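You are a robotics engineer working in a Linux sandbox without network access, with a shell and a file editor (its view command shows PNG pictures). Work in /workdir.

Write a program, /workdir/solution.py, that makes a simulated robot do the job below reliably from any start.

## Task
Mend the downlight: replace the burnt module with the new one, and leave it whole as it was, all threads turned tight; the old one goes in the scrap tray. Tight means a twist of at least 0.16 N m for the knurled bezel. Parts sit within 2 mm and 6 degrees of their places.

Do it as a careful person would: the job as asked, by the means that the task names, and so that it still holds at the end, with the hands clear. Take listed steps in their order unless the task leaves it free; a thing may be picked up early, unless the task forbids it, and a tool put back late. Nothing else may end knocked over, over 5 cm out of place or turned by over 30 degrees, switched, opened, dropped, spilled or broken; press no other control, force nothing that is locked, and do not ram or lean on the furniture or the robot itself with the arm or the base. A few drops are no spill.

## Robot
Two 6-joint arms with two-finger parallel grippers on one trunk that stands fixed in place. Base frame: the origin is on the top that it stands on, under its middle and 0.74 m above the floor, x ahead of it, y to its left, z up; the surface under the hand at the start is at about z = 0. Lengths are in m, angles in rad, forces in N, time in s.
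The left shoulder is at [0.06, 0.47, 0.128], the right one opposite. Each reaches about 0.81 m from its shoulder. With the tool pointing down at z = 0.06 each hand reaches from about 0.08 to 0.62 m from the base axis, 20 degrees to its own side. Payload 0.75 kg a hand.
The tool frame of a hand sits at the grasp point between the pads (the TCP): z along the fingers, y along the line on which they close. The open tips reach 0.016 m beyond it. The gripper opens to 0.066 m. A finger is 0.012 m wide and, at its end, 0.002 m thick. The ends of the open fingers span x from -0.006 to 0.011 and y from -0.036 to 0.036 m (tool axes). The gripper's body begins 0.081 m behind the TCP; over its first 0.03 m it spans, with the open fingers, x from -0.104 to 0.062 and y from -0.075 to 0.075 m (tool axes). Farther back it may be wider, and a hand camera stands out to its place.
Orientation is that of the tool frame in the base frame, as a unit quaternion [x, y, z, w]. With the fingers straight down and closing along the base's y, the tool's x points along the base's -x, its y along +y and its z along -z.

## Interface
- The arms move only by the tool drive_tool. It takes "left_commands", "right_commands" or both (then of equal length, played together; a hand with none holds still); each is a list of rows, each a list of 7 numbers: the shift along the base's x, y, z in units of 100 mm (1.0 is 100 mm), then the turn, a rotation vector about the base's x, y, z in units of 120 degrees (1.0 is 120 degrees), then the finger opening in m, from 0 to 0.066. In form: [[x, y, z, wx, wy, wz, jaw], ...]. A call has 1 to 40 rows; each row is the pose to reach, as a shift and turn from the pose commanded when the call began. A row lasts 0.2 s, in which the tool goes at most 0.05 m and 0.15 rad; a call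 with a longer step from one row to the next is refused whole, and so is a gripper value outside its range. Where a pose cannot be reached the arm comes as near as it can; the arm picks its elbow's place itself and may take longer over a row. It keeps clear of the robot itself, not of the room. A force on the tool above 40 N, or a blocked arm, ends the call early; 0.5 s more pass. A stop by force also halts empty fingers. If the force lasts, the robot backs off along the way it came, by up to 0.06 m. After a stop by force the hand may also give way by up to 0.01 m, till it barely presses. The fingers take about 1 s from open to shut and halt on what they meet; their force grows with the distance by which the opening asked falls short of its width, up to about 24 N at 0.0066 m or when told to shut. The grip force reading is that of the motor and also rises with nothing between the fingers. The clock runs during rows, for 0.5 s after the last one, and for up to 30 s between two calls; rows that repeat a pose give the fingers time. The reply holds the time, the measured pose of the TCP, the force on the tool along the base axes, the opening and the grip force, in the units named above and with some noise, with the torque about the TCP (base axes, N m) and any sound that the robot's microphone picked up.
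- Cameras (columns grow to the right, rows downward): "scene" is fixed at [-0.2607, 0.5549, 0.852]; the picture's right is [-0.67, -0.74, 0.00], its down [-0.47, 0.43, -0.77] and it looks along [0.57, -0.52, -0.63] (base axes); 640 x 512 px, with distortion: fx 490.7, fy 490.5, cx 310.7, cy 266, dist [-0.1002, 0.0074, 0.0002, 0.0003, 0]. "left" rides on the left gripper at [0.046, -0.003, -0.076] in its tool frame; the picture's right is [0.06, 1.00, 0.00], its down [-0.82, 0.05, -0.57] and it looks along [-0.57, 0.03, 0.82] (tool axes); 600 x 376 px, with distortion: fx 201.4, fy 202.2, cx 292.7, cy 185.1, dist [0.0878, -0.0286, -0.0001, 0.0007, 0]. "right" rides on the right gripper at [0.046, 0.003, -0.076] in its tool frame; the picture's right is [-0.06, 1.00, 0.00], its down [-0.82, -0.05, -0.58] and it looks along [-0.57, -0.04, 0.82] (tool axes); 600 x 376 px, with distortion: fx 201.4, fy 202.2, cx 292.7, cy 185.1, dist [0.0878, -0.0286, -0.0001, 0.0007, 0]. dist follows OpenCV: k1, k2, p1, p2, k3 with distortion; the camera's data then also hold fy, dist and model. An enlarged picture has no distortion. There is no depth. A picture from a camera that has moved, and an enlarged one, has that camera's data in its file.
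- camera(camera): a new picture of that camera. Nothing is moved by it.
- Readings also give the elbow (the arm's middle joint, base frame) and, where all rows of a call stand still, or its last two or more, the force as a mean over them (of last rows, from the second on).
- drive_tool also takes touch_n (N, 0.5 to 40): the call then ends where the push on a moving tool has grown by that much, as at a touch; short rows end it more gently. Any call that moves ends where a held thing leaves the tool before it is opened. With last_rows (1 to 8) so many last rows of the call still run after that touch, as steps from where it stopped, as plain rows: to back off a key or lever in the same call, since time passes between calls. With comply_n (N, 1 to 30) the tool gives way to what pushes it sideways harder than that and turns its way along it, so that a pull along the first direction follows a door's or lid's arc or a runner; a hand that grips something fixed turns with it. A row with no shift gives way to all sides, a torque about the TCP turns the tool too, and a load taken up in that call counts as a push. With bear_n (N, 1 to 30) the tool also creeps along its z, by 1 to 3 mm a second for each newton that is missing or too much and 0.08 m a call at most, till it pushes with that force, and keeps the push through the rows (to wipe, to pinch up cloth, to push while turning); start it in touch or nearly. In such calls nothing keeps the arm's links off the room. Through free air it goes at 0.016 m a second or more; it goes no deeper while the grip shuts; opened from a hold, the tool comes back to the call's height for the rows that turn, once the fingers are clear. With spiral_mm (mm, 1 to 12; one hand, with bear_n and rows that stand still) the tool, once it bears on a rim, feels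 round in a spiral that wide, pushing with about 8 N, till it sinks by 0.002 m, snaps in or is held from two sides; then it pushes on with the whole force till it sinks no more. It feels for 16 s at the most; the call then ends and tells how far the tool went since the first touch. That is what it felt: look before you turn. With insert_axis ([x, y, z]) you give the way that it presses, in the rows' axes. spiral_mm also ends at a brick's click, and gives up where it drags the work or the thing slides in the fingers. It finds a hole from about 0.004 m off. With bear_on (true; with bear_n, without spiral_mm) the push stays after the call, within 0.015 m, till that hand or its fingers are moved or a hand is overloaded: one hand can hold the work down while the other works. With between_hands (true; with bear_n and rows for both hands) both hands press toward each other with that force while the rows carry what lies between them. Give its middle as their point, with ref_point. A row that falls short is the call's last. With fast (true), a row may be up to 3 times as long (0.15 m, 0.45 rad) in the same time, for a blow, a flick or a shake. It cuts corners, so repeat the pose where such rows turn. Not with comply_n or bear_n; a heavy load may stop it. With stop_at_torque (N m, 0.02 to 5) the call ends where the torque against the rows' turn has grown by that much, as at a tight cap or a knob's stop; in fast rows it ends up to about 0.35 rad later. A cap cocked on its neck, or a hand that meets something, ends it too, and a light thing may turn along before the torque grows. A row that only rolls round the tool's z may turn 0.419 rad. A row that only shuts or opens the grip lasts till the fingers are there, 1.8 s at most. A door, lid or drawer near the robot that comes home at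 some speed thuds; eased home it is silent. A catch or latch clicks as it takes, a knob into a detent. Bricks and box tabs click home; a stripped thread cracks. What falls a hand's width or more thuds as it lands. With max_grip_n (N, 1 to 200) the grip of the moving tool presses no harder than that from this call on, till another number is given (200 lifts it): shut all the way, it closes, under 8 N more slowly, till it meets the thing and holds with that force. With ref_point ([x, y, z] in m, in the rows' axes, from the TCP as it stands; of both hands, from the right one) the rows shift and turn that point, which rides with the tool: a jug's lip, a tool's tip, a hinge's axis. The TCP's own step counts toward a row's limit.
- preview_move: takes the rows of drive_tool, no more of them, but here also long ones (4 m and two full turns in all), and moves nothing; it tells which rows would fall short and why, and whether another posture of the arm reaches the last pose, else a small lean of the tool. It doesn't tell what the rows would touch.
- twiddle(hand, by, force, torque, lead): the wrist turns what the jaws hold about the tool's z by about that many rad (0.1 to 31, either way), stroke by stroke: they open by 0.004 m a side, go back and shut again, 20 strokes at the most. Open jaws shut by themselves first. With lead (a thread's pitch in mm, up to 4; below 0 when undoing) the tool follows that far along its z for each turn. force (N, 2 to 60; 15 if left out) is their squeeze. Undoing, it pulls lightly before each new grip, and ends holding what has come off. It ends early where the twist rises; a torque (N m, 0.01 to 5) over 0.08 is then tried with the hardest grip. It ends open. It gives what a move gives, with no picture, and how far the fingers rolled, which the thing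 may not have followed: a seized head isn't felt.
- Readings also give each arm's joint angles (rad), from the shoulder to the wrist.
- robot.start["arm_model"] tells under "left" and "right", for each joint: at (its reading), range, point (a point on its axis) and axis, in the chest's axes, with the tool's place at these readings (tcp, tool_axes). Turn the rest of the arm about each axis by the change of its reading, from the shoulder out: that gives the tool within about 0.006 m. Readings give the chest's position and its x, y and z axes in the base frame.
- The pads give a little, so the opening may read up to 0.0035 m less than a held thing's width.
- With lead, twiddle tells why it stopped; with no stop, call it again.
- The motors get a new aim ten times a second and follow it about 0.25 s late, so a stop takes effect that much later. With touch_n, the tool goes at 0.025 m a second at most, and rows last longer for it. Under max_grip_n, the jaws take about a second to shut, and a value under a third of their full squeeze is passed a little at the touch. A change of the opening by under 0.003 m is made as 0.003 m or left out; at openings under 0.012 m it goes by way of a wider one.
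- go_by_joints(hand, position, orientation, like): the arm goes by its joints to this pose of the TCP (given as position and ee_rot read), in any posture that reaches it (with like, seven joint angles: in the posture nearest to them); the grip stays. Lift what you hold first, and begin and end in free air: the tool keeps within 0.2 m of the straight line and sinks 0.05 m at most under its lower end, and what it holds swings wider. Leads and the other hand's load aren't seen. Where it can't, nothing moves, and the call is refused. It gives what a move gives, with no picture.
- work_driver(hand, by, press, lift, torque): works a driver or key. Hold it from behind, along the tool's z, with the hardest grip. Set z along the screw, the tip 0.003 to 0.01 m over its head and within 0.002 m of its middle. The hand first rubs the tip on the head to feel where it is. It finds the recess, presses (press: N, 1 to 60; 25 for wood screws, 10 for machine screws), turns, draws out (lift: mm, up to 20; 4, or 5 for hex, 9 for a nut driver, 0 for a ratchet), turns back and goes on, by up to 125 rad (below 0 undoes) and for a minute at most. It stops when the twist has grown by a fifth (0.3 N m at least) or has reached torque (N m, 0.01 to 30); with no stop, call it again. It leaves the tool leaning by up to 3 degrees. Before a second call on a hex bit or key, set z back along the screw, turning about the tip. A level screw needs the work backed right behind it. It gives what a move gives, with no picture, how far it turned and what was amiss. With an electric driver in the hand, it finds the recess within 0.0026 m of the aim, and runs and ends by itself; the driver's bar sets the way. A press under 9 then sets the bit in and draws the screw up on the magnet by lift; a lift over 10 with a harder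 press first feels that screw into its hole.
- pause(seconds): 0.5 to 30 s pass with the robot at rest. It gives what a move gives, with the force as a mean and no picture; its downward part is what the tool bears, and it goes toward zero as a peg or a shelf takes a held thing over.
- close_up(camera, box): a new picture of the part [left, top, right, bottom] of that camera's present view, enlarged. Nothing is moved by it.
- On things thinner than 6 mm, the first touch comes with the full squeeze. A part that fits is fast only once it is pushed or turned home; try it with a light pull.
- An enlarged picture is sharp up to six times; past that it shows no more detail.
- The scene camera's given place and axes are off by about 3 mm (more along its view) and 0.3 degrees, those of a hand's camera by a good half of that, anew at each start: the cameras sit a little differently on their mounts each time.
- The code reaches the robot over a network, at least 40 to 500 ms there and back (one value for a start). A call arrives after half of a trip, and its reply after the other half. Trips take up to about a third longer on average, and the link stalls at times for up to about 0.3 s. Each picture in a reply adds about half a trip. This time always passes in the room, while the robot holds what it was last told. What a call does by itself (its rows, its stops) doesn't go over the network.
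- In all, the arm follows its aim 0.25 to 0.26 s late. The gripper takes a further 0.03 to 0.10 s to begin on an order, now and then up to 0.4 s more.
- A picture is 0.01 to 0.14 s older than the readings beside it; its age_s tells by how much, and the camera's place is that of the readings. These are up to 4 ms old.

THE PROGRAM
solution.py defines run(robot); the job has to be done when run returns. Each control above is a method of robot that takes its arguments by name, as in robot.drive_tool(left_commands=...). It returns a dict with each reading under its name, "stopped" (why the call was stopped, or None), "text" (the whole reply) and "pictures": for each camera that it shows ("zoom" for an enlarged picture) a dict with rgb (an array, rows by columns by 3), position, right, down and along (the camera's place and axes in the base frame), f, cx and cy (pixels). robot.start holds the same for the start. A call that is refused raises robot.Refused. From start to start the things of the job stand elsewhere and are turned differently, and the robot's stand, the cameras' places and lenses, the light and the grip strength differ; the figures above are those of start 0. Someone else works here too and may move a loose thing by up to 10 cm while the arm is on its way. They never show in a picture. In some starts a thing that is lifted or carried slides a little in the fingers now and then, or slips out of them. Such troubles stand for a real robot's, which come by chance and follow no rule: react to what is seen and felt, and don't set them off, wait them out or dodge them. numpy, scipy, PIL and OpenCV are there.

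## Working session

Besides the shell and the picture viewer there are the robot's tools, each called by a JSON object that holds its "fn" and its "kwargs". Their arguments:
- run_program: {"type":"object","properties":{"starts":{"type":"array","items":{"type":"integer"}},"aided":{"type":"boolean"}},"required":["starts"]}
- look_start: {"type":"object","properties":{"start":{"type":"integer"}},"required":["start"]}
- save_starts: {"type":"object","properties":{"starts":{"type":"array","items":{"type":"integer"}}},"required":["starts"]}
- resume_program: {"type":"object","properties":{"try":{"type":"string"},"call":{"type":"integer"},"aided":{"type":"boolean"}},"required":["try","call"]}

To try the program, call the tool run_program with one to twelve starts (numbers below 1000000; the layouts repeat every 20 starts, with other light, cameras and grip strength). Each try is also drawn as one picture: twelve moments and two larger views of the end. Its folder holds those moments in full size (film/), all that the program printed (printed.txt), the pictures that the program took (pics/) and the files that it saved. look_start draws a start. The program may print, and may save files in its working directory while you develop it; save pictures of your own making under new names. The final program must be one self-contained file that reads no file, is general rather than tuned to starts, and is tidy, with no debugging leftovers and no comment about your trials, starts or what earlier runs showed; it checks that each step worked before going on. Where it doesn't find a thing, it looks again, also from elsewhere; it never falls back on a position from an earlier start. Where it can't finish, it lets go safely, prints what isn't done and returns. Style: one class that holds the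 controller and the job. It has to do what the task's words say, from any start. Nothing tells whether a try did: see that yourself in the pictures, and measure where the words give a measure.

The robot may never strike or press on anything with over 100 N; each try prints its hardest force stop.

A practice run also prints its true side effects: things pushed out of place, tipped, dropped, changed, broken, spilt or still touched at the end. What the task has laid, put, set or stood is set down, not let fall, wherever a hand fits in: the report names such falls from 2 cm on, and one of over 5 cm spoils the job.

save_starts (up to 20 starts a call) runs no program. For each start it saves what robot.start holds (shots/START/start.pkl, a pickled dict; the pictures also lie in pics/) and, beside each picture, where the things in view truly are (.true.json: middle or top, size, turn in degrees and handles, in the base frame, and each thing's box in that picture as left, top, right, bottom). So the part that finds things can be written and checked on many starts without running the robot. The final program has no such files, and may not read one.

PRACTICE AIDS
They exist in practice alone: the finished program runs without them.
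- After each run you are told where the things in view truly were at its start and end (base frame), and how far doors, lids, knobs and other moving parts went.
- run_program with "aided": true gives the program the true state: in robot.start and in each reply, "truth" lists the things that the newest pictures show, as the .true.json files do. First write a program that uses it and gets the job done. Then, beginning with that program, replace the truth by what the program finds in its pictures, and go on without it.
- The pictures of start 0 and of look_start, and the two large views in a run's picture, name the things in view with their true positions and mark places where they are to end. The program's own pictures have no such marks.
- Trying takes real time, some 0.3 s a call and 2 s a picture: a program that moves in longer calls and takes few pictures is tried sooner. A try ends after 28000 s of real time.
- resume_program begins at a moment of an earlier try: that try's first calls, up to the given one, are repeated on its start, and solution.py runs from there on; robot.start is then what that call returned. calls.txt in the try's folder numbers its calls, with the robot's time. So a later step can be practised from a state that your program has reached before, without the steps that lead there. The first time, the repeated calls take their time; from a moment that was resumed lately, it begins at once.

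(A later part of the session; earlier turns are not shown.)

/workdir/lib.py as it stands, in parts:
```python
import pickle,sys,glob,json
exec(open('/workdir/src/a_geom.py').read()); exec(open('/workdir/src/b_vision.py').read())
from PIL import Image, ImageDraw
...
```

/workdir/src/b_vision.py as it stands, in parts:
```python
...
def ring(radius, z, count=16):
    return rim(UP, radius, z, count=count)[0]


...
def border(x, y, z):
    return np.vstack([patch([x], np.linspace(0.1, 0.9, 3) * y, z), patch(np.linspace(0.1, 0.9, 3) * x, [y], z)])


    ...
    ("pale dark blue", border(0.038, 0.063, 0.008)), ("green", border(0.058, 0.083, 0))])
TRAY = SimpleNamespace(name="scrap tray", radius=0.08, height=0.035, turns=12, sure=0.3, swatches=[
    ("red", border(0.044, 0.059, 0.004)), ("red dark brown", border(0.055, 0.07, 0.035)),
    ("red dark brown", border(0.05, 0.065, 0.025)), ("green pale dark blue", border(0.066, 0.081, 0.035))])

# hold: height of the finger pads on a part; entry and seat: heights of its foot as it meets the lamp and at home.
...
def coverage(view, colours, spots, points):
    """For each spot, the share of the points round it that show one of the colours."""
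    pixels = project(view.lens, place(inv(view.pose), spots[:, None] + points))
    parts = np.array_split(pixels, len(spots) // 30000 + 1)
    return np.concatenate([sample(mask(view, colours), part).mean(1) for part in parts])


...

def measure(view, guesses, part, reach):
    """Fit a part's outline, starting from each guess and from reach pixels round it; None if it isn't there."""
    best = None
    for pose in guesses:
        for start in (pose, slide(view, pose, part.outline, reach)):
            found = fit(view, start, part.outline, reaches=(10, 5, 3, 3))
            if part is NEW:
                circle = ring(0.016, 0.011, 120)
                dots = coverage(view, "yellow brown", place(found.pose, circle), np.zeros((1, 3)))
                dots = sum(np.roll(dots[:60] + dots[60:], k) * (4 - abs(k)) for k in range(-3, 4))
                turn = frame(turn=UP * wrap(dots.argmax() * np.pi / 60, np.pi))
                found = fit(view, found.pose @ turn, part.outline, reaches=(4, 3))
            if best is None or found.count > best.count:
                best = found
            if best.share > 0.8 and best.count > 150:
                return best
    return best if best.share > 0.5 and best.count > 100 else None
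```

```bash
cd /workdir; sed -n 110,385p runs/021_start0/printed.txt | cut -c1-165 | sed 's/  */ /g'
```

```text
 83 121 . 4.0 r [ 0.1 -1.2 64.4] tilt [1.2 1.1] q6 -0.03 F [-2.3, -1.5, -2.7] M [0.08, 0.03, -0.04] w 0.0556
 84 122 . 4.0 r [ 0.5 -1.7 68.1] tilt [1.4 1.5] q6 -0.03 F [0.2, -1.3, -2.4] M [0.02, -0.01, 0.04] w 0.0556
 85 122 . 4.0 r [ 0.9 -1.7 71.6] tilt [1.5 1.8] q6 -0.02 F [0.7, 0.0, -3.2] M [0.04, -0.05, 0.03] w 0.0556
 86 123 . 4.0 r [-0.4 -0.7 75.2] tilt [1.6 1.8] q6 -0.02 F [0.6, -0.5, -3.0] M [0.06, -0.02, 0.04] w 0.0556
 87 124 . 4.0 r [-0.6 -0.2 79. ] tilt [1.5 1.8] q6 -0.01 F [0.9, -1.0, -3.0] M [0.03, -0.01, 0.03] w 0.0556
 88 125 . 4.0 r [-0.7 -0.1 82. ] tilt [1.6 1.8] q6 -0.02 F [1.0, -0.2, -3.1] M [0.01, -0.04, 0.03] w 0.0556
 89 126 . 4.0 r [-0.7 -0.2 85.9] tilt [1.6 1.9] q6 -0.02 F [-0.2, 0.0, -2.8] M [0.0, -0.04, -0.02] w 0.0556
 90 126 . 4.0 r [-0.5 -0.1 89.9] tilt [1.6 1.9] q6 -0.01 F [-0.3, 0.6, -2.5] M [0.01, -0.02, -0.03] w 0.0556
 91 127 . 4.0 r [-1.1 -0.6 94.2] tilt [1.6 1.9] q6 -0.01 F [0.5, 0.5, -2.7] M [0.05, -0.01, -0.03] w 0.0556
 92 128 . 4.0 r [-0.5 -0.2 98.6] tilt [1.5 1.9] q6 -0.02 F [0.2, 1.4, -3.7] M [0.04, -0.05, 0.0] w 0.0556
 93 129 . 3.4 r [ -0.5 -0.2 101.1] tilt [1.5 1.9] q6 -0.01 F [0.6, 0.9, -2.4] M [0.04, -0.01, -0.03] w 0.0556
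 94 130 . 0.9 r [ -0.4 -0.5 102.1] tilt [1.5 1.9] q6 -0.02 F [-0.5, 0.6, -2.1] M [0.02, -0.02, -0.04] w 0.0556
 95 130 SET_DOWN right [ 250. -100. 0.]
 96 131 travel err [0.4 0.2 0.6] r [ 0.4 0.4 138.5] tilt [1.5 1.7] q6 -0.02 F [-0.8, 0.2, -2.5] M [0.0, 0.01, -0.02] w 0.0556
 97 133 travel err [ 0.7 0.7 46.3] r [-118.3 53.6 86.2] tilt [-0.3 -0.1] q6 0.02 F [1.2, 0.8, 0.8] M [-0.04, 0.01, 0.04] w 0.0556
 98 134 travel err [-0.5 -0.4 -0.6] r [-119.5 52.5 39.4] tilt [-0.1 -0.2] q6 0.01 F [0.1, 0.5, -0.2] M [-0.07, -0.01, -0.01] w 0.0556
 99 134 inspect bezel share 0.74 n 177 at [-118.34 53.65 12.88] tilt [-0.81 -1.46] yaw 106.0 d [ 0.89 0.8 -0.57]
 99 134 CREEP right [ 250. -100. 0.] [ 4.52 -0.38 37.33]
100 135 . -4.0 r [-118.4 54.3 9.2] tilt [-0.8 -1.4] q6 0.01 F [0.1, 0.2, 0.9] M [-0.06, 0.05, 0.0] w 0.0556
101 136 . -4.0 r [-119.3 53.4 5.6] tilt [-0.8 -1.4] q6 0.01 F [-0.1, 1.0, 0.6] M [-0.04, 0.07, -0.02] w 0.0556
102 137 . -4.0 r [-119.4 53.4 1.4] tilt [-0.8 -1.6] q6 -0.00 F [-0.5, 0.7, 2.2] M [-0.07, 0.03, -0.02] w 0.0556
103 138 . -1.4 r [-119.2 53.7 1.1] tilt [-0.8 -1.6] q6 -0.00 F [0.4, 1.0, 3.0] M [-0.08, 0.04, 0.03] w 0.0556
104 139 . -1.1 r [-118.9 54. 0.6] tilt [-0.9 -1.6] q6 -0.00 F [-1.4, -1.1, 5.4] M [-0.18, -0.06, -0.03] w 0.0556
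104 139 LET_GO right
105 140 grip r [-120.4 52. 24.5] tilt [ 6.3 13.2] q6 -0.01 F [-0.5, 1.0, 1.8] M [-0.04, 0.03, -0.04] w 0.0657
105 140 CREEP right [ 248.36 -101.17 55.01]
106 140 . 8.0 r [-120.4 50.2 30.3] tilt [ 5.6 11.7] q6 -0.01 F [-1.3, -0.6, -1.1] M [-0.03, -0.02, -0.04] w 0.0657
107 141 . 8.0 r [-119.1 51.4 39. ] tilt [ 5.5 11.4] q6 -0.00 F [0.9, -0.5, -2.0] M [0.03, 0.02, 0.01] w 0.0657
108 142 . 8.0 r [-119.6 51.4 45.6] tilt [ 5.6 11.4] q6 -0.00 F [0.0, -0.8, -1.8] M [0.05, -0.02, 0.02] w 0.0657
109 143 . 8.0 r [-120.3 51.3 54.7] tilt [ 5.7 11.5] q6 0.00 F [1.2, -1.0, -1.7] M [0.03, -0.01, 0.04] w 0.0657
110 144 travel err [ 0.5 1. -0.7] r [-119.9 52.2 70. ] tilt [ 5.7 11.4] q6 0.01 F [0.1, -1.3, -2.6] M [0.03, 0.01, 0.04] w 0.0657
110 144 MARK s0 call 110
110 144 BRING lens with its reflector bench
110 144 REST left
110 144 TAKE_FROM_LAMP right lens with its reflector
111 145 travel err [ 0.2 -0.9 -0.1] r [ 0.2 -1. 118.9] tilt [10. 10.1] q6 0.01 F [-3.6, -2.1, -0.8] M [0.04, 0.02, 0.02] w 0.0657
112 145 inspect lens with its reflector share 0.86 n 272 at [-0.36 -0.9 72.08] tilt [0.4 0.11] yaw 85.9 d [-0.36 -0.9 1.08]
112 145 GRASP right lens with its reflector 0.7980934466808929
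113 146 travel err [-0.1 0. 1.7] r [ -0.4 -0.8 111.8] tilt [10. 10.4] q6 0.00 F [0.5, 0.0, 0.6] M [-0.04, 0.03, -0.03] w 0.0657
113 146 CREEP right [ 368.46 -154. 82.08]
114 147 . -7.0 r [ -0.2 -0.4 104.7] tilt [10. 10.4] q6 0.00 F [0.9, -0.7, 0.9] M [-0.02, 0.03, -0.03] w 0.0657
115 148 . -7.0 r [-1. -0.4 97.9] tilt [ 9.8 10.4] q6 -0.01 F [-0.4, 1.2, 1.5] M [-0.05, 0.06, 0.02] w 0.0657
116 149 . -7.0 r [-0.8 -1.2 90.7] tilt [ 9.8 10.3] q6 -0.01 F [0.7, 1.3, 0.7] M [-0.05, 0.04, -0.02] w 0.0657
117 150 . -7.0 r [ 0.1 -0.5 83.6] tilt [ 9.9 10.4] q6 -0.01 F [0.9, -0.2, 1.5] M [-0.05, 0.03, -0.02] w 0.0657
118 151 . -1.5 r [-0.3 -0.7 82. ] tilt [ 9.9 10.4] q6 -0.01 F [0.8, -0.1, 1.6] M [-0.06, 0.04, 0.0] w 0.0657
118 151 SETTLE right [ 368.46 -154. 82.08]
119 152 grip r [-0.4 -0.8 81.6] tilt [ 9.8 10.3] q6 -0.01 F [-0.4, 0.6, 5.2] M [-0.01, 0.08, 0.02] w 0.0433
119 152 CREEP right [ 368.39 -154.02 80.5 ] [ 2.37 -0.08 21.2 ]
120 153 . 4.0 r [-0.7 -1.5 74.3] tilt [1. 0.7] q6 -0.01 F [-2.1, -1.2, -0.8] M [0.01, -0.02, -0.04] w 0.0433
121 154 . 4.0 r [-0.4 -1.1 78.9] tilt [1.2 1. ] q6 -0.01 F [-2.0, -1.6, -0.2] M [0.07, 0.05, 0.03] w 0.0433
122 155 . 1.6 r [ 0. -0.7 80.5] tilt [1.2 1. ] q6 -0.01 F [-1.6, -2.0, -1.3] M [0.03, -0.02, 0.02] w 0.0433
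123 155 SET_DOWN right [ 330. -280. 0.]
124 156 travel err [-0.1 -0.4 -0.6] r [-0. -0.9 99. ] tilt [1.4 1.3] q6 -0.01 F [-0.4, 0.1, -1.5] M [0.04, -0.03, -0.01] w 0.0433
125 158 travel err [-0.2 0.9 20.6] r [ -38.9 -125.8 44.1] tilt [-0.6 -0.7] q6 0.03 F [2.0, 2.9, -0.8] M [-0.01, 0.03, -0.06] w 0.0433
126 159 travel err [ 1.3 -0.1 -2.8] r [ -37.7 -127. 20.7] tilt [0.2 0.4] q6 0.01 F [-0.2, 1.4, 0.7] M [-0.03, 0.04, -0.05] w 0.0433
127 159 inspect lens with its reflector share 0.92 n 295 at [ -37.02 -127.35 10.02] tilt [-0.1 0.52] yaw 78.5 d [ 0.57 -0.27 -1.16]
127 159 CREEP right [ 330. -280. 0.] [ 1.93 -0.33 21.93]
128 160 . -4.0 r [ -37.4 -127.6 6.3] tilt [-0.3 0.8] q6 0.03 F [0.4, -0.4, 1.2] M [-0.01, 0.03, 0.04] w 0.0433
129 161 . -4.0 r [ -38.2 -126.2 3.7] tilt [-0.3 0.8] q6 0.04 F [0.1, 0.4, 1.4] M [-0.04, 0.01, 0.02] w 0.0433
130 162 . -3.7 r [ -39.1 -126.3 0.7] tilt [-0.4 0.8] q6 0.04 F [0.0, -1.9, 7.5] M [0.03, 0.17, 0.09] w 0.0433
131 162 . -0.7 r [ -38.8 -126. 0.5] tilt [-0.4 0.5] q6 0.03 F [-1.6, -0.7, 7.6] M [0.02, 0.18, 0.02] w 0.0432
131 162 LET_GO right
132 164 grip r [ -40.6 -126.2 7.8] tilt [12.1 8.2] q6 0.03 F [-0.4, 1.3, -0.2] M [-0.06, 0.04, 0.02] w 0.0592
132 164 CREEP right [ 328.11 -279.28 29.75]
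133 164 . 8.0 r [ -41.4 -127.5 16. ] tilt [11. 7.2] q6 0.03 F [-0.2, -0.1, -1.9] M [0.03, 0.0, -0.05] w 0.0592
134 165 . 8.0 r [ -39.4 -126.5 23.7] tilt [11. 7.] q6 0.03 F [0.4, -1.1, -2.6] M [0.0, -0.03, 0.02] w 0.0592
135 166 . 6.1 r [ -41.1 -126. 29.7] tilt [11.1 7. ] q6 0.04 F [0.5, -0.8, -1.6] M [0.05, 0.0, 0.03] w 0.0592
136 167 travel err [-0.8 0.8 0.1] r [ -41.9 -125.2 45.9] tilt [11.2 6.9] q6 0.04 F [-0.1, -0.5, -1.8] M [0.02, -0.03, 0.04] w 0.0592
136 167 MARK s1 call 136
136 167 BRING burnt module tray
136 167 REST left
136 167 TAKE_FROM_LAMP right burnt module
137 168 travel err [-0.8 0.2 0.8] r [ -42.7 -125. 72.1] tilt [11.1 6.9] q6 0.04 F [-0.3, 0.3, -2.7] M [0.01, -0.04, -0.03] w 0.066
138 170 travel err [ 0.6 -2.1 -3.3] r [ 0.5 -2.3 93.7] tilt [9.3 9.6] q6 0.00 F [-2.5, -1.9, -0.9] M [0.01, -0.05, -0.06] w 0.066
139 170 inspect burnt module share 0.95 n 212 at [-0.12 -0.41 59.9 ] tilt [ 0.14 -0.05] yaw 89.9 d [-0.12 -0.41 -0.1 ]
139 170 GRASP right burnt module 0.7980934466808929
140 171 travel err [ 1.9 -0.1 0.1] r [ 1.8 -0.5 87. ] tilt [ 9.9 10.2] q6 0.00 F [1.5, -0.1, 1.9] M [-0.04, 0.03, 0.05] w 0.066
140 171 CREEP right [ 368.65 -153.55 68.4 ]
141 172 . -7.0 r [-0.8 -0.8 79.6] tilt [10. 10.5] q6 0.01 F [0.8, 0.1, 1.6] M [0.01, 0.06, 0.02] w 0.066
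142 172 . -7.0 r [ 0.1 0.4 73.1] tilt [10.1 10.5] q6 0.01 F [0.9, -0.1, 1.7] M [-0.04, 0.04, -0.02] w 0.066
143 173 . -4.7 r [-0.3 0. 68.5] tilt [10. 10.5] q6 0.01 F [-0.6, 0.5, 0.7] M [0.0, 0.0, -0.02] w 0.066
143 173 SETTLE right [ 368.65 -153.55 68.4 ]
144 175 grip r [-0.4 -0.1 68.3] tilt [10. 10.5] q6 0.01 F [0.5, -0.1, 5.7] M [0.02, 0.06, 0.01] w 0.04
144 175 CREEP right [ 368.63 -153.54 73. ] [ 2.13 -0.48 20.08]
145 176 . 4.0 r [-0.4 -0.4 63.9] tilt [0.6 0.4] q6 0.01 F [-0.3, -0.6, -2.6] M [0.07, -0.03, 0.0] w 0.04
146 176 . 4.0 r [-0.8 -1.1 67.5] tilt [1. 1.] q6 0.01 F [-1.8, -1.7, -1.3] M [0.06, 0.02, -0.02] w 0.04
147 177 . 4.0 r [-0.9 -1.3 70.7] tilt [1.4 1.3] q6 0.01 F [-0.4, -0.4, -2.2] M [0.02, -0.02, -0.02] w 0.04
148 178 . 2.3 r [ 0.2 -0.3 73. ] tilt [1.3 1.3] q6 0.01 F [-1.4, -1.8, -1.9] M [0.02, -0.02, 0.01] w 0.04
149 178 SET_DOWN right [320. -20. 0.]
150 179 travel err [-0.6 -0.7 -0.1] r [-0.6 -0.4 91.4] tilt [1.4 1.4] q6 0.01 F [0.1, -0.3, -2.7] M [0.02, -0.05, 0.0] w 0.04
151 181 travel err [-2.1 2. 23.2] r [-51.2 135.4 45.6] tilt [-0.3 -0.1] q6 0.01 F [-1.4, -4.9, -0.3] M [-0.05, 0.0, -0.04] w 0.04
152 182 travel err [0.9 0.2 1. ] r [-48.3 133.6 23.3] tilt [ 0.1 -0.2] q6 0.00 F [0.4, 0.3, 0.7] M [-0.03, 0.02, -0.01] w 0.04
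153 182 inspect burnt module share 0.94 n 207 at [-48.25 133.26 14.13] tilt [ 0.24 -0.17] yaw 104.2 d [-0.35 -0.1 -0.83]
153 182 CREEP right [320. -20. 0.] [ 1.61 -0.37 19.9 ]
154 183 . -4.0 r [-47.4 134.1 10.5] tilt [ 0.1 -0.1] q6 0.00 F [0.5, 0.1, 0.7] M [-0.04, 0.01, -0.05] w 0.04
155 184 . -4.0 r [-48.3 132.7 7. ] tilt [ 0.2 -0.1] q6 0.00 F [0.5, 0.7, 1.1] M [-0.01, 0.06, 0.02] w 0.04
156 185 . -4.0 r [-48.9 132.7 3.5] tilt [ 0.2 -0.1] q6 0.00 F [0.9, 0.3, 0.8] M [-0.04, 0.04, 0.05] w 0.04
157 186 . -3.5 r [-48.9 132.9 0.8] tilt [ 0.2 -0.3] q6 0.00 F [-1.6, -1.4, 6.3] M [-0.14, 0.02, 0.0] w 0.04
158 186 . -0.8 r [-48.8 132.9 0.9] tilt [0.4 0.2] q6 0.00 F [-2.2, -5.9, 3.9] M [0.0, -0.04, 0.0] w 0.04
159 187 . -0.9 r [-48.7 132.9 0.8] tilt [0.3 0.3] q6 0.01 F [-3.2, -6.6, 5.4] M [-0.03, -0.08, 0.0] w 0.04
160 188 . -0.8 r [-48.6 133.1 0.8] tilt [0.3 0.3] q6 0.01 F [-3.9, -7.4, 7.1] M [-0.09, -0.06, -0.01] w 0.04
161 189 . -0.8 r [-48.1 135. 0.9] tilt [ 0.1 -0. ] q6 0.01 F [1.1, -1.2, 1.4] M [-0.03, 0.01, 0.01] w 0.04
162 190 . -0.9 r [-48.1 135.1 0.9] tilt [ 0.1 -0.2] q6 0.01 F [1.7, 4.0, 5.3] M [-0.12, -0.07, -0.02] w 0.04
163 191 . -0.9 r [-48.5 134.6 0.6] tilt [-0.1 -0.6] q6 0.00 F [3.7, 6.6, 4.1] M [-0.03, -0.02, 0.02] w 0.04
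164 192 . -0.6 r [-48.8 134.1 0.6] tilt [-0.2 -0.6] q6 -0.00 F [2.9, 5.0, 4.0] M [0.03, -0.06, 0.03] w 0.04
165 192 . -0.6 r [-48.8 133.9 0.7] tilt [-0.1 -0.6] q6 -0.00 F [1.8, 5.8, 3.7] M [0.03, -0.09, 0.05] w 0.04
166 193 . -0.7 r [-48.9 133.7 0.7] tilt [-0.1 -0.6] q6 -0.00 F [2.6, 6.0, 3.4] M [-0.05, -0.05, 0.07] w 0.04
167 194 . -0.7 r [-49.2 132.8 0.8] tilt [-0.3 -0.8] q6 0.00 F [3.2, 7.5, 5.3] M [-0.01, 0.0, 0.04] w 0.04
168 195 . -0.8 r [-49.1 132.7 0.7] tilt [-0.5 -0.9] q6 0.00 F [1.4, 4.8, 8.0] M [-0.05, -0.02, 0.03] w 0.04
169 196 . -0.7 r [-49.1 132.7 0.7] tilt [-0.6 -1.1] q6 0.00 F [0.2, 1.5, 11.7] M [-0.04, -0.04, 0.04] w 0.04
169 196 LET_GO right
170 197 grip r [-55.3 132.9 5.7] tilt [ 7.2 13.6] q6 0.00 F [-2.3, 1.4, 12.4] M [-0.31, -0.15, -0.06] w 0.0544
170 197 CREEP right [313.49 -20.19 18.24]
171 197 . 8.0 r [-50.4 124. 7.2] tilt [ 6.5 12. ] q6 -0.00 F [-1.3, -1.8, -0.1] M [0.03, 0.0, -0.02] w 0.055
172 198 . 8.0 r [-54.5 132.9 15.8] tilt [ 6.9 12. ] q6 0.03 F [-1.9, -3.0, 0.7] M [0.03, -0.03, 0.06] w 0.055
173 199 . 2.4 r [-54.3 133. 18. ] tilt [ 6.8 11.6] q6 0.03 F [-0.8, -2.2, -1.9] M [0.02, 0.03, 0.01] w 0.055
174 200 travel err [-0.8 -1.5 -8.5] r [-55.3 131.3 25.4] tilt [ 6.3 10.8] q6 0.03 F [0.1, -1.0, -1.8] M [0.03, -0.02, -0.01] w 0.055
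174 200 REST right
175 201 travel err [-2.6 -0.4 0.5] r [-57.9 130.9 138.7] tilt [ 6.1 10.8] q6 0.02 F [0.0, 0.4, -2.6] M [0.03, 0.05, -0.03] w 0.055
176 205 travel err [-0.5 -1.3 6.4] r [ -99. -318.1 266.4] tilt [ 1.6 -0.1] q6 -0.03 F [-0.2, 0.4, -1.2] M [0.03, -0.01, 0.08] w 0.055
176 205 TAKE_FROM_BENCH left burnt module
176 205 APPROACH left burnt module
177 209 travel err [ -4.7 -3.9 -11.2] l [-53.9 129. 60.7] tilt [ 6.2 -11.5] q6 0.02 F [-2.4, 3.6, -0.5] M [-0.02, 0.02, -0.03] w 0.058
178 209 inspect burnt module share 0.99 n 218 at [-53.06 138.75 1.8 ] tilt [1.73 0.81] yaw 104.4 d [-3.93 6.01 1.8 ]
178 209 correct True share 0.99 n 218 [ -0.49 5.43 2.08 -27.25 -1.88 21.79]
178 209 GRASP left burnt module -1.0853188376689828
179 211 travel err [ 1.1 2.3 -3.9] l [-44.6 143.8 23.1] tilt [ 6.5 -12.2] q6 -0.02 F [1.8, -4.7, -0.1] M [0.01, -0.04, -0.01] w 0.058
179 211 CREEP left [323.09 -11.72 8.5 ]
180 212 . -7.0 l [-44.5 140. 20.4] tilt [ 7.1 -13.6] q6 -0.02 F [0.9, -0.7, 0.6] M [0.0, 0.04, -0.04] w 0.058
181 212 . -7.0 l [-45.6 141.3 14.1] tilt [ 7.2 -13.8] q6 -0.02 F [0.8, 0.0, 0.5] M [0.03, 0.02, -0.02] w 0.058
182 213 . -5.6 l [-45.8 141.5 9.3] tilt [ 7.2 -13.8] q6 -0.02 F [0.1, 0.0, 1.2] M [0.06, 0.02, -0.01] w 0.058
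183 214 . -0.8 l [-45.8 141.5 8.4] tilt [ 7.3 -13.7] q6 -0.02 F [-0.1, -0.3, 1.6] M [0.02, 0.06, 0.03] w 0.058
183 214 SETTLE left [323.09 -11.72 8.5 ]
184 216 grip l [-46.6 141.8 6.9] tilt [ 7.2 -13.5] q6 -0.01 F [0.7, 0.1, 5.9] M [0.11, 0.08, -0.02] w 0.0394
185 216 inspect burnt module share 0.91 n 202 at [-46.4 141.3 -0.07] tilt [-0.02 0.02] yaw 103.6 d [-0.74 -0.1 -0.07]
186 217 travel err [-1.7 1.2 -3.5] l [-47.7 143.2 23.4] tilt [ 0.2 -0.3] q6 -0.02 F [0.8, 0.1, -1.9] M [-0.05, -0.02, 0.02] w 0.0394
186 217 SCRAP left
187 218 travel err [ 0.4 -1. 0.8] l [-47.3 142.2 40.2] tilt [ 0.2 -0.3] q6 -0.02 F [-0.1, -1.4, -2.2] M [-0.04, 0.0, 0.03] w 0.0394
188 220 travel err [-0.9 1.7 1.9] l [ -9.4 285.5 68.8] tilt [-0.1 0. ] q6 0.00 F [3.1, -2.7, -1.2] M [-0.03, -0.01, -0.01] w 0.0394
189 220 inspect burnt module share 0.85 n 190 at [ -9.77 285.18 61.62] tilt [0.14 0.16] yaw 117.2 d [-0.16 0.4 -0.26]
189 220 FIND scrap tray 
190 220 spy scrap tray ('left', 'scene') (array([375., 125.]), 135)
191 221 travel err [ 2.2 -0.5 0.7] l [ 8.8 278.4 67.6] tilt [-0.5 -0.2] q6 0.01 F [-1.9, 2.1, -0.5] M [-0.02, -0.02, -0.06] w 0.0394
192 221 inspect burnt module share 0.86 n 189 at [ 9.33 277.97 60.51] tilt [-0.52 -0.2 ] yaw 117.4 d [ 0.77 0.28 -0.16]
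192 221 FIND scrap tray 
194 221 spy scrap tray ('left', 'scene') (array([370., 130.]), 165)
194 221 SET_DOWN left [370. 130. 4.]
195 224 travel err [ 0.9 -1.6 0.8] l [ 2.4 282.2 25.7] tilt [-0.2 0.1] q6 0.00 F [0.4, -0.5, 1.0] M [0.05, 0.01, 0.04] w 0.0394
196 224 inspect burnt module share 0.90 n 199 at [ 2.77 281.87 18.52] tilt [-0.14 0.12] yaw 117.2 d [ 0.57 0.43 -0.26]
196 224 CREEP left [370. 130. 0.] [ 1.51 -0.66 18.74]
197 225 . -4.0 l [ -0.7 282.2 14.7] tilt [-0.1 0. ] q6 0.00 F [0.6, -0.8, 1.4] M [0.07, 0.05, 0.0] w 0.0394
198 225 . -4.0 l [ 0.9 283.3 10.5] tilt [-0.2 0. ] q6 -0.01 F [-1.1, -0.6, 1.6] M [0.07, 0.02, 0.0] w 0.0394
199 226 . -4.0 l [ 1. 283.2 6. ] tilt [-0.1 0. ] q6 -0.01 F [-0.2, 0.0, 1.0] M [0.05, 0.04, 0.05] w 0.0394
200 227 . -4.0 l [ 1.4 282.8 3.7] tilt [-0.2 0.2] q6 -0.02 F [-0.4, -0.3, 3.4] M [0.06, 0.07, 0.02] w 0.0394
201 228 . -3.7 l [ 2.2 281.8 3.4] tilt [-0.6 0.5] q6 -0.01 F [-1.6, 0.2, 7.6] M [0.14, 0.06, 0.02] w 0.0394
201 228 LET_GO left
202 229 grip l [ 3.7 282.2 10.6] tilt [ 11. -12.2] q6 -0.02 F [1.1, -1.6, 0.6] M [0.03, 0.06, -0.03] w 0.0544
202 229 CREEP left [372.4 129.05 23.06]
203 230 . 8.0 l [ 2.3 284.8 14.9] tilt [ 9.3 -11. ] q6 -0.03 F [-0.4, 1.1, -0.8] M [-0.02, -0.04, 0.0] w 0.0544
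204 231 . 8.0 l [ 3.1 282.6 20.6] tilt [ 9.3 -10.3] q6 -0.00 F [-1.0, 0.1, -2.1] M [-0.01, -0.04, 0.02] w 0.0544
205 232 . 2.5 l [ 3.3 282.4 21.9] tilt [ 9.2 -10.1] q6 -0.00 F [-0.3, 0.7, -1.3] M [-0.05, -0.02, -0.01] w 0.0544
206 233 . 1.1 l [ 3.1 282.5 22.4] tilt [ 9. -10.1] q6 -0.00 F [1.0, -0.4, -1.8] M [-0.05, -0.01, 0.0] w 0.0544
207 234 . 0.6 l [ 3.8 281.7 23.6] tilt [ 9.2 -10.3] q6 -0.01 F [-0.9, -0.1, -1.1] M [-0.04, -0.06, 0.03] w 0.0544
208 234 travel err [-0.4 0.7 -1.1] l [ 3.4 282.4 38.5] tilt [ 9.1 -10.2] q6 -0.01 F [0.3, 0.4, -1.5] M [-0.01, -0.04, 0.0] w 0.0544
209 234 inspect burnt module share 0.81 n 180 at [ 3.37 281.96 3.28] tilt [0.06 0.04] yaw 116.6 d [1.13 0.17 3.28]
209 234 MARK s2 call 209
209 234 BRING new module lamp
209 234 REST left
210 236 travel err [-0.9 0.8 1.6] l [ 3.2 283.4 139.9] tilt [ 9.3 -10.4] q6 -0.00 F [0.1, -0.4, -2.1] M [-0.02, -0.01, -0.05] w 0.0544
211 239 travel err [-2.9 -0.2 3.6] l [-101.5 623. 263.6] tilt [ 1. -0.3] q6 0.01 F [-0.5, -0.3, -1.6] M [-0.05, -0.03, 0.05] w 0.0544
211 239 TAKE_FROM_BENCH right new module
211 239 APPROACH right new module
212 242 travel err [-4.9 -2.6 26.8] r [-135.9 -157.1 98.8] tilt [9.5 8.7] q6 0.05 F [0.2, 0.3, 1.5] M [0.0, 0.02, 0.05] w 0.058
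213 243 travel err [ 1.5 1. -1.2] r [-129.4 -153.4 70.8] tilt [10.6 9.5] q6 0.02 F [-0.3, 1.3, 0.9] M [-0.05, 0.06, -0.05] w 0.058
214 243 inspect new module share 0.99 n 251 at [-131.71 -153.99 -0.29] tilt [ 0.17 -0.01] yaw 68.2 d [-0.85 0.33 -0.29]
214 243 correct True share 0.99 n 251 [-0.02 0.01 -0.11 -0.01 -0.34 0.01]
214 243 GRASP right new module 0.4432430873654729
215 245 travel err [2.2 2.3 1. ] r [-129.5 -151.7 28. ] tilt [12.8 6.2] q6 0.53 F [1.9, -0.6, 0.6] M [-0.06, 0.02, -0.01] w 0.058
215 245 CREEP right [ 237.04 -307.09 8.5 ]
216 246 . -7.0 r [-132.4 -154.1 21.2] tilt [12.9 6.4] q6 0.55 F [0.2, -0.5, 2.3] M [0.0, 0.04, 0.01] w 0.058
217 246 . -7.0 r [-132. -152.8 14.5] tilt [12.7 6.5] q6 0.54 F [0.4, 1.4, 1.6] M [0.0, 0.0, -0.04] w 0.058
218 247 . -6.0 r [-132.4 -153.9 7.7] tilt [12.7 6.5] q6 0.55 F [-0.3, 0.4, 1.7] M [-0.04, 0.06, -0.02] w 0.058
218 247 SETTLE right [ 237.04 -307.09 8.5 ]
219 249 grip r [-132.3 -154.5 6.5] tilt [12.7 6.5] q6 0.55 F [-1.0, 1.1, 6.4] M [-0.16, 0.03, -0.06] w 0.04
220 249 inspect new module share 0.96 n 243 at [-131.27 -154.55 -0.29] tilt [ 0.28 -0.25] yaw 68.0 d [ 0.44 -0.58 -0.29]
221 250 travel err [0.1 0.3 3.4] r [-132.4 -154.5 29.6] tilt [ 0. -0.4] q6 0.51 F [-0.8, -0.7, -2.1] M [0.03, -0.02, -0.05] w 0.04
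221 250 SEAT right
222 253 travel err [-0.9 -2.9 -6.3] r [-2.1 -3.7 84.2] tilt [0.4 0.9] q6 -0.02 F [-3.4, -1.5, -0.4] M [-0.02, -0.01, -0.02] w 0.04
223 253 inspect new module share 0.81 n 205 at [-1. -3.83 77.1 ] tilt [0.59 0.89] yaw 89.6 d [ 0.02 -0.64 -0.55]
223 253 CREEP right [ 368.75 -153.13 71. ] [ 0.48 -0.36 18.56]
224 254 . -4.0 r [-0.2 1.2 73. ] tilt [0.7 1.1] q6 -0.01 F [-1.6, -2.1, -0.3] M [0.01, 0.04, 0.01] w 0.04
225 255 . -2.0 r [-0.2 1.5 71.7] tilt [0.5 0.9] q6 -0.02 F [1.3, 2.3, 0.4] M [-0.04, 0.04, -0.06] w 0.04
226 256 . -0.7 r [-0. 0.6 71.5] tilt [0.6 0.9] q6 -0.02 F [1.9, 1.8, 0.3] M [0.03, 0.0, -0.04] w 0.04
226 256 SETTLE right [ 368.75 -153.13 71. ] [ 0.48 -0.36 18.56] 0.0004
227 256 . -0.0 r [ 0. -1. 70.7] tilt [0.8 1.1] q6 -0.02 F [1.7, 2.8, -1.4] M [0.01, -0.05, -0.01] w 0.04
228 257 . 0.0 r [-0.7 -1.5 70.7] tilt [1. 1.3] q6 -0.02 F [-1.6, -0.2, -1.3] M [0.06, 0.0, 0.01] w 0.04
229 258 . 0.0 r [ 0.7 -0.2 72.5] tilt [0.7 1.1] q6 -0.02 F [-1.6, -2.6, -1.1] M [-0.04, 0.05, 0.03] w 0.04
230 259 . -0.9 r [ 1.4 0.8 72.6] tilt [0.5 0.9] q6 -0.02 F [1.6, 2.1, 0.6] M [-0.04, 0.07, 0.01] w 0.04
231 260 . -1.0 r [ 0.7 0.1 72.1] tilt [0.5 1. ] q6 -0.01 F [1.7, 1.2, -0.2] M [0.02, 0.0, 0.02] w 0.04
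232 260 . -0.6 r [ 0.4 0.2 71.9] tilt [0.5 1. ] q6 -0.01 F [2.3, 0.7, -0.7] M [-0.04, 0.06, 0.04] w 0.04
233 261 . -0.0 r [-0.4 -0. 71. ] tilt [0.7 1.1] q6 -0.01 F [3.0, 2.4, 0.2] M [0.03, 0.02, 0.02] w 0.04
234 262 . 0.0 r [-0.6 0.1 71. ] tilt [0.7 1.1] q6 -0.01 F [1.1, -0.2, -1.2] M [0.0, 0.0, 0.02] w 0.04
235 263 . 0.0 r [-0.5 0.2 71.2] tilt [0.7 1.1] q6 -0.02 F [-2.2, -2.5, -0.7] M [0.02, -0.04, -0.02] w 0.04
236 264 . -0.0 r [-0.3 0.5 71.3] tilt [0.6 1. ] q6 -0.01 F [-2.9, -2.9, -0.7] M [-0.03, 0.0, -0.03] w 0.04
237 265 . -0.0 r [ 0.1 0.3 71.3] tilt [0.6 1. ] q6 -0.02 F [-1.9, -0.7, 0.1] M [-0.03, 0.06, -0.04] w 0.04
237 265 CREEP right [ 368.75 -153.13 60. ] [ 0.48 -0.36 18.56] 0.003
238 265 . -3.0 r [ 0.8 0.6 69.1] tilt [0.3 0.6] q6 -0.02 F [1.4, 0.1, 0.6] M [-0.04, 0.03, -0.03] w 0.04
239 266 . -3.0 r [ 0.3 0.2 66.2] tilt [0.1 0.4] q6 -0.02 F [0.3, 1.0, 0.9] M [0.01, 0.02, 0.03] w 0.04
240 267 . -3.0 r [-0.1 -0. 62.8] tilt [0. 0.4] q6 -0.02 F [0.9, 0.6, 1.2] M [-0.03, 0.03, 0.01] w 0.04
241 268 . -2.8 r [ 0.2 0.1 60.3] tilt [-0. 0.2] q6 -0.02 F [-0.4, -0.1, 4.7] M [0.01, 0.11, 0.04] w 0.04
241 268 LET_GO right
242 269 grip r [-1.5 -0.9 65.6] tilt [ 9.7 10.2] q6 -0.02 F [0.3, 0.6, 1.9] M [-0.01, 0.06, -0.04] w 0.055
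242 269 CREEP right [ 367.24 -154.01 78.09]
243 270 . 8.0 r [-2.1 -1.8 72.7] tilt [8.7 9.2] q6 -0.02 F [-1.3, -0.8, -2.1] M [0.05, -0.04, 0.01] w 0.055
244 270 . 5.4 r [-1.6 -1.8 77.2] tilt [8.5 8.8] q6 -0.02 F [0.8, -0.4, -1.5] M [-0.01, -0.04, -0.01] w 0.055
245 271 . 0.9 r [-1. -0.8 78.7] tilt [8.7 8.9] q6 -0.01 F [0.8, -0.3, -1.1] M [0.07, 0.0, 0.05] w 0.055
246 272 travel err [-0.5 -0.1 -0.6] r [-1.5 -0.9 94.1] tilt [8.6 8.8] q6 -0.01 F [-0.1, -0.4, -1.8] M [-0.01, -0.01, -0.07] w 0.055
247 272 inspect new module share 0.90 n 228 at [-0.28 -0.33 60.11] tilt [ 0.14 -0.05] yaw 89.8 d [-0.28 -0.33 0.11]
247 272 MARK s3 call 247
247 272 BRING lens with its reflector lamp
247 272 REST left
247 272 TAKE_FROM_BENCH right lens with its reflector
247 272 APPROACH right lens with its reflector
248 274 travel err [1.5 2.6 3.9] r [ -37.2 -123.4 75.9] tilt [12.1 8.5] q6 0.02 F [2.0, 1.4, 0.2] M [-0.01, 0.06, 0.02] w 0.0619
249 274 inspect lens with its reflector share 0.95 n 302 at [ -38.79 -126.19 -0.14] tilt [-0.13 0.85] yaw 78.6 d [ 0.01 -0.17 -0.14]
249 274 correct True share 0.95 n 302 [ 0.02 0.01 -0. -0.04 -0.34 0.04]
249 274 GRASP right lens with its reflector 0.6145940944441285
250 275 travel err [-0. -0.8 0.7] r [ -38.8 -127.1 38.7] tilt [11.5 7.9] q6 0.02 F [-0.5, -0.9, 1.0] M [0.0, 0.01, 0.0] w 0.0619
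250 275 CREEP right [ 329.95 -279.3 10. ]
251 276 . -7.0 r [ -37.6 -126.4 32. ] tilt [11.4 8. ] q6 0.02 F [0.5, -0.6, 1.2] M [0.0, 0.01, 0.03] w 0.0619
252 277 . -7.0 r [ -38.3 -126.3 24.2] tilt [11.4 7.9] q6 0.02 F [1.4, -0.4, 1.0] M [-0.01, 0.03, 0.05] w 0.0619
253 278 . -7.0 r [ -39.5 -126.5 16.1] tilt [11.3 8. ] q6 0.02 F [1.3, 0.1, 1.2] M [-0.06, 0.04, 0.07] w 0.0619
254 278 . -6.1 r [ -39. -125.3 9.9] tilt [11.3 8. ] q6 0.03 F [1.7, 0.3, 2.0] M [-0.05, 0.07, 0.06] w 0.0619
254 278 SETTLE right [ 329.95 -279.3 10. ]
255 279 . 0.0 r [ -39.8 -125.7 9.3] tilt [11.2 8. ] q6 0.02 F [1.0, 1.2, 1.0] M [-0.01, -0.05, -0.01] w 0.0619
256 280 . 0.0 r [ -41.2 -126.9 8.2] tilt [10.8 7.6] q6 0.02 F [-1.4, -1.5, -0.4] M [-0.01, -0.04, 0.01] w 0.0619
257 281 . 1.1 r [ -39.8 -126.2 8.8] tilt [10.7 7.6] q6 0.02 F [-3.1, -1.1, 0.0] M [0.01, -0.04, -0.04] w 0.0619
258 282 . 0.7 r [ -38.4 -125.4 9.1] tilt [10.7 7.6] q6 0.02 F [-2.5, -0.4, 0.7] M [0.03, -0.07, -0.05] w 0.0619
259 282 . 0.0 r [ -38.3 -125.8 9.1] tilt [10.7 7.6] q6 0.02 F [-0.4, 1.1, -0.3] M [0.01, -0.05, -0.04] w 0.0619
260 284 grip r [ -38.1 -125.8 9.3] tilt [10.6 7.8] q6 0.01 F [0.5, 1.9, -0.8] M [0.06, 0.03, -0.01] w 0.0429
261 284 inspect lens with its reflector share 0.91 n 289 at [ -38.74 -126.73 0.21] tilt [0.04 0.38] yaw 82.1 d [ 0.06 -0.55 0.21]
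262 285 travel err [-0.6 -1.2 1.5] r [ -39. -127.4 30.5] tilt [-0.3 0.4] q6 0.01 F [-1.3, 1.3, -2.2] M [0.04, -0.02, -0.02] w 0.0429
262 285 SEAT right
263 286 travel err [ 0.3 0.3 -0.6] r [ -38.7 -127.1 37.8] tilt [-0.3 0.4] q6 0.01 F [-0.8, 0.1, -1.4] M [0.04, -0.04, -0.02] w 0.0429
264 288 travel err [-1.5 -0.5 -1. ] r [-1.4 0. 99.2] tilt [0.6 0.1] q6 -0.01 F [-2.8, -3.1, -0.6] M [0.03, -0.03, -0.03] w 0.0429
265 288 inspect lens with its reflector share 0.85 n 270 at [-1.79 -0.78 89.62] tilt [0.65 0.01] yaw 94.7 d [-0.11 -0.25 -0.81]
265 288 CREEP right [ 368.75 -153.13 78.5 ] [ 2.41 -0.39 20.7 ]
266 290 . -4.0 r [-0.7 1.8 86.6] tilt [0.8 0.2] q6 -0.02 F [-2.7, -2.0, -0.8] M [-0.06, 0.03, -0.02] w 0.0429
267 290 . -4.0 r [ 0.8 1. 83.5] tilt [ 0.5 -0.1] q6 -0.03 F [1.5, 1.4, -0.1] M [0.01, 0.04, -0.04] w 0.0429
268 291 . -4.0 r [-0.1 -0.4 78.5] tilt [ 0.5 -0.3] q6 -0.03 F [2.0, 1.5, 0.6] M [-0.04, 0.02, -0.04] w 0.0429
268 291 SETTLE right [ 368.75 -153.13 78.5 ] [ 2.41 -0.39 20.7 ] 0.0004
269 292 . -0.0 r [-0.1 -0.4 78.3] tilt [ 0.5 -0.3] q6 -0.03 F [-0.9, -1.9, 1.0] M [-0.05, 0.02, -0.05] w 0.0429
270 293 . 0.0 r [-0.3 -0.2 77.5] tilt [ 0.7 -0.1] q6 -0.03 F [-2.7, -1.9, -1.0] M [0.04, -0.02, -0.01] w 0.0429
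271 294 . 0.6 r [ 0.3 0.1 78.5] tilt [ 0.7 -0.1] q6 -0.03 F [-2.8, -2.9, -1.5] M [0.04, -0.06, -0.02] w 0.0429
271 294 CREEP right [ 368.75 -153.13 71. ] [ 2.41 -0.39 20.7 ] 0.003
272 295 . -3.0 r [ 1.5 1.3 77.5] tilt [ 0.3 -0.5] q6 -0.03 F [0.1, 0.7, 0.7] M [-0.05, 0.06, 0.03] w 0.0429
273 295 . -3.0 r [-0.5 -0.5 73.7] tilt [ 0.5 -0.3] q6 -0.03 F [1.0, 1.0, 0.3] M [-0.02, 0.02, 0.07] w 0.0429
274 296 . -2.7 r [ 0.4 0.1 71.4] tilt [ 0. -0.5] q6 -0.03 F [-0.6, 0.2, 3.7] M [-0.1, 0.06, 0.0] w 0.0429
274 296 LET_GO right
275 297 grip r [ 0.2 0.1 79.2] tilt [ 8.7 10.7] q6 -0.03 F [-0.4, -0.8, 0.9] M [0.02, 0.02, 0.0] w 0.0589
275 297 CREEP right [ 368.9 -153. 101.25]
276 298 . 8.0 r [-1.1 -1.1 86.1] tilt [7.8 9.5] q6 -0.03 F [-1.1, -1.1, -0.9] M [0.01, -0.04, 0.03] w 0.0589
277 299 . 8.0 r [ 0.3 -0.1 93.8] tilt [7.5 9.3] q6 -0.02 F [-0.2, -0.7, -2.7] M [0.04, 0.01, 0.07] w 0.0589
278 300 . 7.5 r [ 0.3 -0.2 101.5] tilt [7.4 9.2] q6 -0.02 F [-0.1, -1.1, -3.3] M [0.0, -0.04, 0.05] w 0.0589
279 300 travel err [ 0.6 0.4 -0.1] r [ 0.9 0.2 117.4] tilt [7.6 9.2] q6 -0.02 F [1.7, -0.9, -2.4] M [0.08, -0.02, 0.01] w 0.0589
280 300 inspect lens with its reflector share 0.93 n 293 at [ 0.19 -0.63 71.06] tilt [0.13 0.19] yaw 89.9 d [ 0.19 -0.63 0.06]
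280 300 MARK s4 call 280
280 300 BRING bezel lamp
280 300 REST left
280 300 TAKE_FROM_BENCH right bezel
280 300 APPROACH right bezel
281 302 travel err [-1.6 1.3 2.2] r [-120.4 55.3 75.7] tilt [ 6.6 12.8] q6 0.02 F [0.2, 0.6, 2.0] M [-0.06, -0.02, 0.04] w 0.0658
282 302 inspect bezel share 0.97 n 231 at [-119.68 52.44 0.13] tilt [ 0.16 -0.02] yaw 106.8 d [-0.78 -1.54 0.13]
282 302 correct True share 0.97 n 231 [-0.01 0.01 0.02 0.01 -0. -0.02]
282 302 GRASP right bezel 1.0973441526757397
283 303 travel err [1.1 1.2 1. ] r [-118.6 53.6 64.5] tilt [ 6.6 12.7] q6 0.01 F [-0.5, 1.0, 0.9] M [-0.06, 0.0, -0.04] w 0.0658
```

```bash
cd /workdir; ls runs/021_start0/pics | grep png | tr '\n' ' '; cat mont.py; python mont.py mine/tray.png 2 1 runs/021_start0/pics/216_left.png runs/021_start0/pics/220_left.png
```

```text
000_left.png 000_right.png 000_scene.png 001_scene.png 002_zoom.png 004_scene.png 005_scene.png 007_zoom.png 009_zoom.png 012_zoom.png 015_zoom.png 017_zoom.png 020_zoom.png 022_zoom.png 042_zoom.png 053_zoom.png 064_zoom.png 078_zoom.png 087_zoom.png 113_scene.png 117_zoom.png 132_zoom.png 144_scene.png 148_zoom.png 161_zoom.png 172_scene.png 176_zoom.png 204_zoom.png 211_zoom.png 215_zoom.png 216_left.png 219_zoom.png 220_left.png 221_scene.png 223_zoom.png 237_zoom.png 242_zoom.png 249_zoom.png 252_zoom.png 277_zoom.png 279_zoom.png 292_zoom.png 296_zoom.png 312_zoom.png 314_zoom.png 329_zoom.png 333_zoom.png 365_zoom.png import sys
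from PIL import Image, ImageDraw
out=sys.argv[1]; cols=int(sys.argv[2]); sc=float(sys.argv[3]); fs=sys.argv[4:]
ims=[Image.open(f).convert('RGB') for f in fs]
w=int(max(i.width for i in ims)*sc);h=int(max(i.height for i in ims)*sc)
M=Image.new('RGB',(w*cols,h*((len(ims)+cols-1)//cols)))
for k,(i,f) in enumerate(zip(ims,fs)):
    i=i.resize((int(i.width*sc),int(i.height*sc)),Image.LANCZOS); ImageDraw.Draw(i).text((3,3),f.split('/')[-1],fill=(255,0,255))
    M.paste(i,((k%cols)*w,(k//cols)*h))
M.save(out)
```

View /workdir/mine/tray.png

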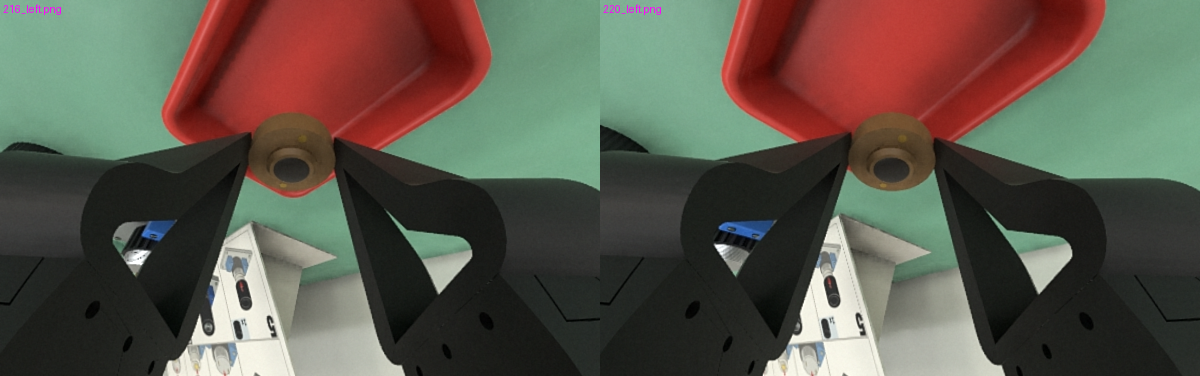

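```bash
cd /workdir; cp -r src src_old2; cat an26.py; python - <<'E'
import re
p='src/b_vision.py'; s=open(p).read()
s=s.replace('''TRAY = SimpleNamespace(name="scrap tray", radius=0.08, height=0.035, turns=12, sure=0.3, swatches=[
    ("red", border(0.044, 0.059, 0.004)), ("red dark brown", border(0.055, 0.07, 0.035)),
    ("red dark brown", border(0.05, 0.065, 0.025)), ("green pale dark blue", border(0.066, 0.081, 0.035))])
''','''TRAY = SimpleNamespace(name="scrap tray", radius=0.08, height=0.035, turns=12, sure=0.3, swatches=[
    ("red", ring(0.03, 0.004)), ("not green", border(0.056, 0.071, 0.035)), ("not green", border(0.052, 0.067, 0.035)),
    ("not red", border(0.064, 0.079, 0.035)), ("not red", border(0.068, 0.083, 0.035))])
''')
s=s.replace('''    """For each spot, the share of the points round it that show one of the colours."""
''','''    """For each spot, the share of the points round it that show one of the colours."""
    if colours.startswith("not "):
        return 1 - coverage(view, colours[4:], spots, points)
''')
s=s.replace("good)))\n\n\n\ndef measure","good)))\n\n\ndef measure")
open(p,'w').write(s)
E
cat lib.py | head -60
```

```text
from lib import *
import time
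for k in range(20):
    S=pickle.load(open(f'shots/{k}/start.pkl','rb')); T={}
    for f in glob.glob(f'shots/{k}/pics/*.true.json'):
        for t in json.load(open(f))['things']:
            if 'centre' in t: T[t['name']]=t
    out=f'{k:2d}'
    for th,n in ((LAMP,'knurled bezel'),(TRAY,'scrap tray'),(NEW,'new module'),(LENS,None),(BURNT,None),(BEZEL,None)):
        out+=' |'+th.name[:4]
        for c in ('scene','left','right'):
            v=make_view(S['pictures'][c],camera_pose(S['pictures'][c])); t0=time.time(); sc,p=search(v,th)
            out+=' %.2f'%sc+('' if not n else '    ' if p is None else '/%3.0f'%(1e3*norm(p[:2,3]-T[n]['centre'][:2])))
    print(out)
import pickle,sys,glob,json
exec(open('/workdir/src/a_geom.py').read()); exec(open('/workdir/src/b_vision.py').read())
from PIL import Image, ImageDraw
np.set_printoptions(precision=2, suppress=True, linewidth=170)
def load(run):
    V=pickle.load(open(glob.glob(f'/workdir/runs/{run}*')[0]+'/views.pkl','rb'))
    for v in V: v['view']=make_view(v['pic'],v['pose'])
    return V
def overlay(view,pose,outline,reach=3,sc=2,im=None):
    im=im or Image.fromarray(np.clip(view.image,0,255).astype(np.uint8)).resize(tuple(sc*np.array(view.light.shape[::-1])),Image.BICUBIC); d=ImageDraw.Draw(im)
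    seen=inv(view.pose)@pose
    pts,pix,nor,w=match_edges(view,seen,outline,reach); p0=project(view.lens,place(seen,pts)) if len(pts) else []
    for a,b,ww in zip(p0,pix,w):
        a=(a+.5)*sc; ok=ww>.3 and norm(a/sc-.5-b)<1.2
        d.ellipse([a[0]-1.5,a[1]-1.5,a[0]+1.5,a[1]+1.5],fill=(0,255,255) if ok else (255,0,255) if ww>.3 else (255,0,0))
    return im
def montage(ims,out,cols=3,sc=.5):
    w=int(max(i.width for i in ims)*sc);h=int(max(i.height for i in ims)*sc)
    M=Image.new('RGB',(w*cols,h*((len(ims)+cols-1)//cols)))
    for k,i in enumerate(ims): M.paste(i.resize((int(i.width*sc),int(i.height*sc)),Image.LANCZOS),((k%cols)*w,(k//cols)*h))
    M.save(out)
def ortho(view,centre,z,half=.03,res=1e-4):
    g=np.arange(-half,half,res); X,Y=np.meshgrid(g,-g)
    P=np.stack([X+centre[0],Y+centre[1],X*0+z],-1)
    return sample(view.image,project(view.lens,place(inv(view.pose),P)))
from scipy.optimize import least_squares
def bundle(views,poses,make,P,free,rounds=(6,4,3,3),sp=(.001,)*3+(.01,)*3,tag=''):
    """make(P)->outline; P dict in mm"""
    P=dict(P); X=np.zeros((len(views),6)); sp=np.array(sp)
    for i,(v,p) in enumerate(zip(views,poses)):
        X[i]=twist_of(inv(p)@fit(v,p,make(P),sp*3,reaches=(14,8,5)).pose)
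    for reach in rounds:
        obs=[]
        for i,(v,p) in enumerate(zip(views,poses)):
            seen=inv(v.pose)@p@frame(X[i,:3],X[i,3:]); eye=inv(seen)[:3,3]; O=make(P)(eye)
            D={k:make({**P,k:P[k]+1e-4})(eye) for k in free}
            for j,e in enumerate(O):
                pts,pix,nor,w=match_edges(v,seen,lambda _:[e],reach)
                if not len(pts): continue
                idx=[norm(e[0][0]-q,axis=1).argmin() for q in pts]
                d=np.stack([(D[k][j][0][0][idx]-pts)/1e-4 if len(D[k][j][0][0])==len(e[0][0]) else 0*pts for k in free],-1)
                obs.append((i,j,pts,pix,nor,w,d))
        def res(x,split=False):
            dp=x[:len(free)]; Y=x[len(free):].reshape(-1,6)*sp; R=[]
            for i,j,pts,pix,nor,w,d in obs:
                seen=inv(views[i].pose)@poses[i]@frame(Y[i,:3],Y[i,3:])
                R.append(((project(views[i].lens,place(seen,pts+d@dp))-pix)*nor).sum(1)*(1 if split else np.sqrt(w)))
            return R if split else np.concatenate(R+[.3*x[len(free):],dp*.3])
        x=least_squares(res,np.r_[np.zeros(len(free)),(X/sp).ravel()],loss='cauchy',f_scale=.5).x
        for k,d in zip(free,x): P[k]+=d
        X=x[len(free):].reshape(-1,6)*sp
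    R=res(x,True); print(tag,{k:round(float(P[k]),2) for k in free})
    for j in sorted({o[1] for o in obs}):
        r=np.concatenate([r for r,o in zip(R,obs) if o[1]==j]); w=np.concatenate([o[5] for o in obs if o[1]==j]); g=(np.abs(r)<1.2)&(w>.3)
        print('  edge',j,'n',len(r),'good %.2f rms %.2f mean %.2f'%(g.mean(),np.sqrt((r[g]**2).mean()),r[g].mean()))
    print(X*1e3)
    return P,[p@frame(x[:3],x[3:]) for p,x in zip(poses,X)]
```

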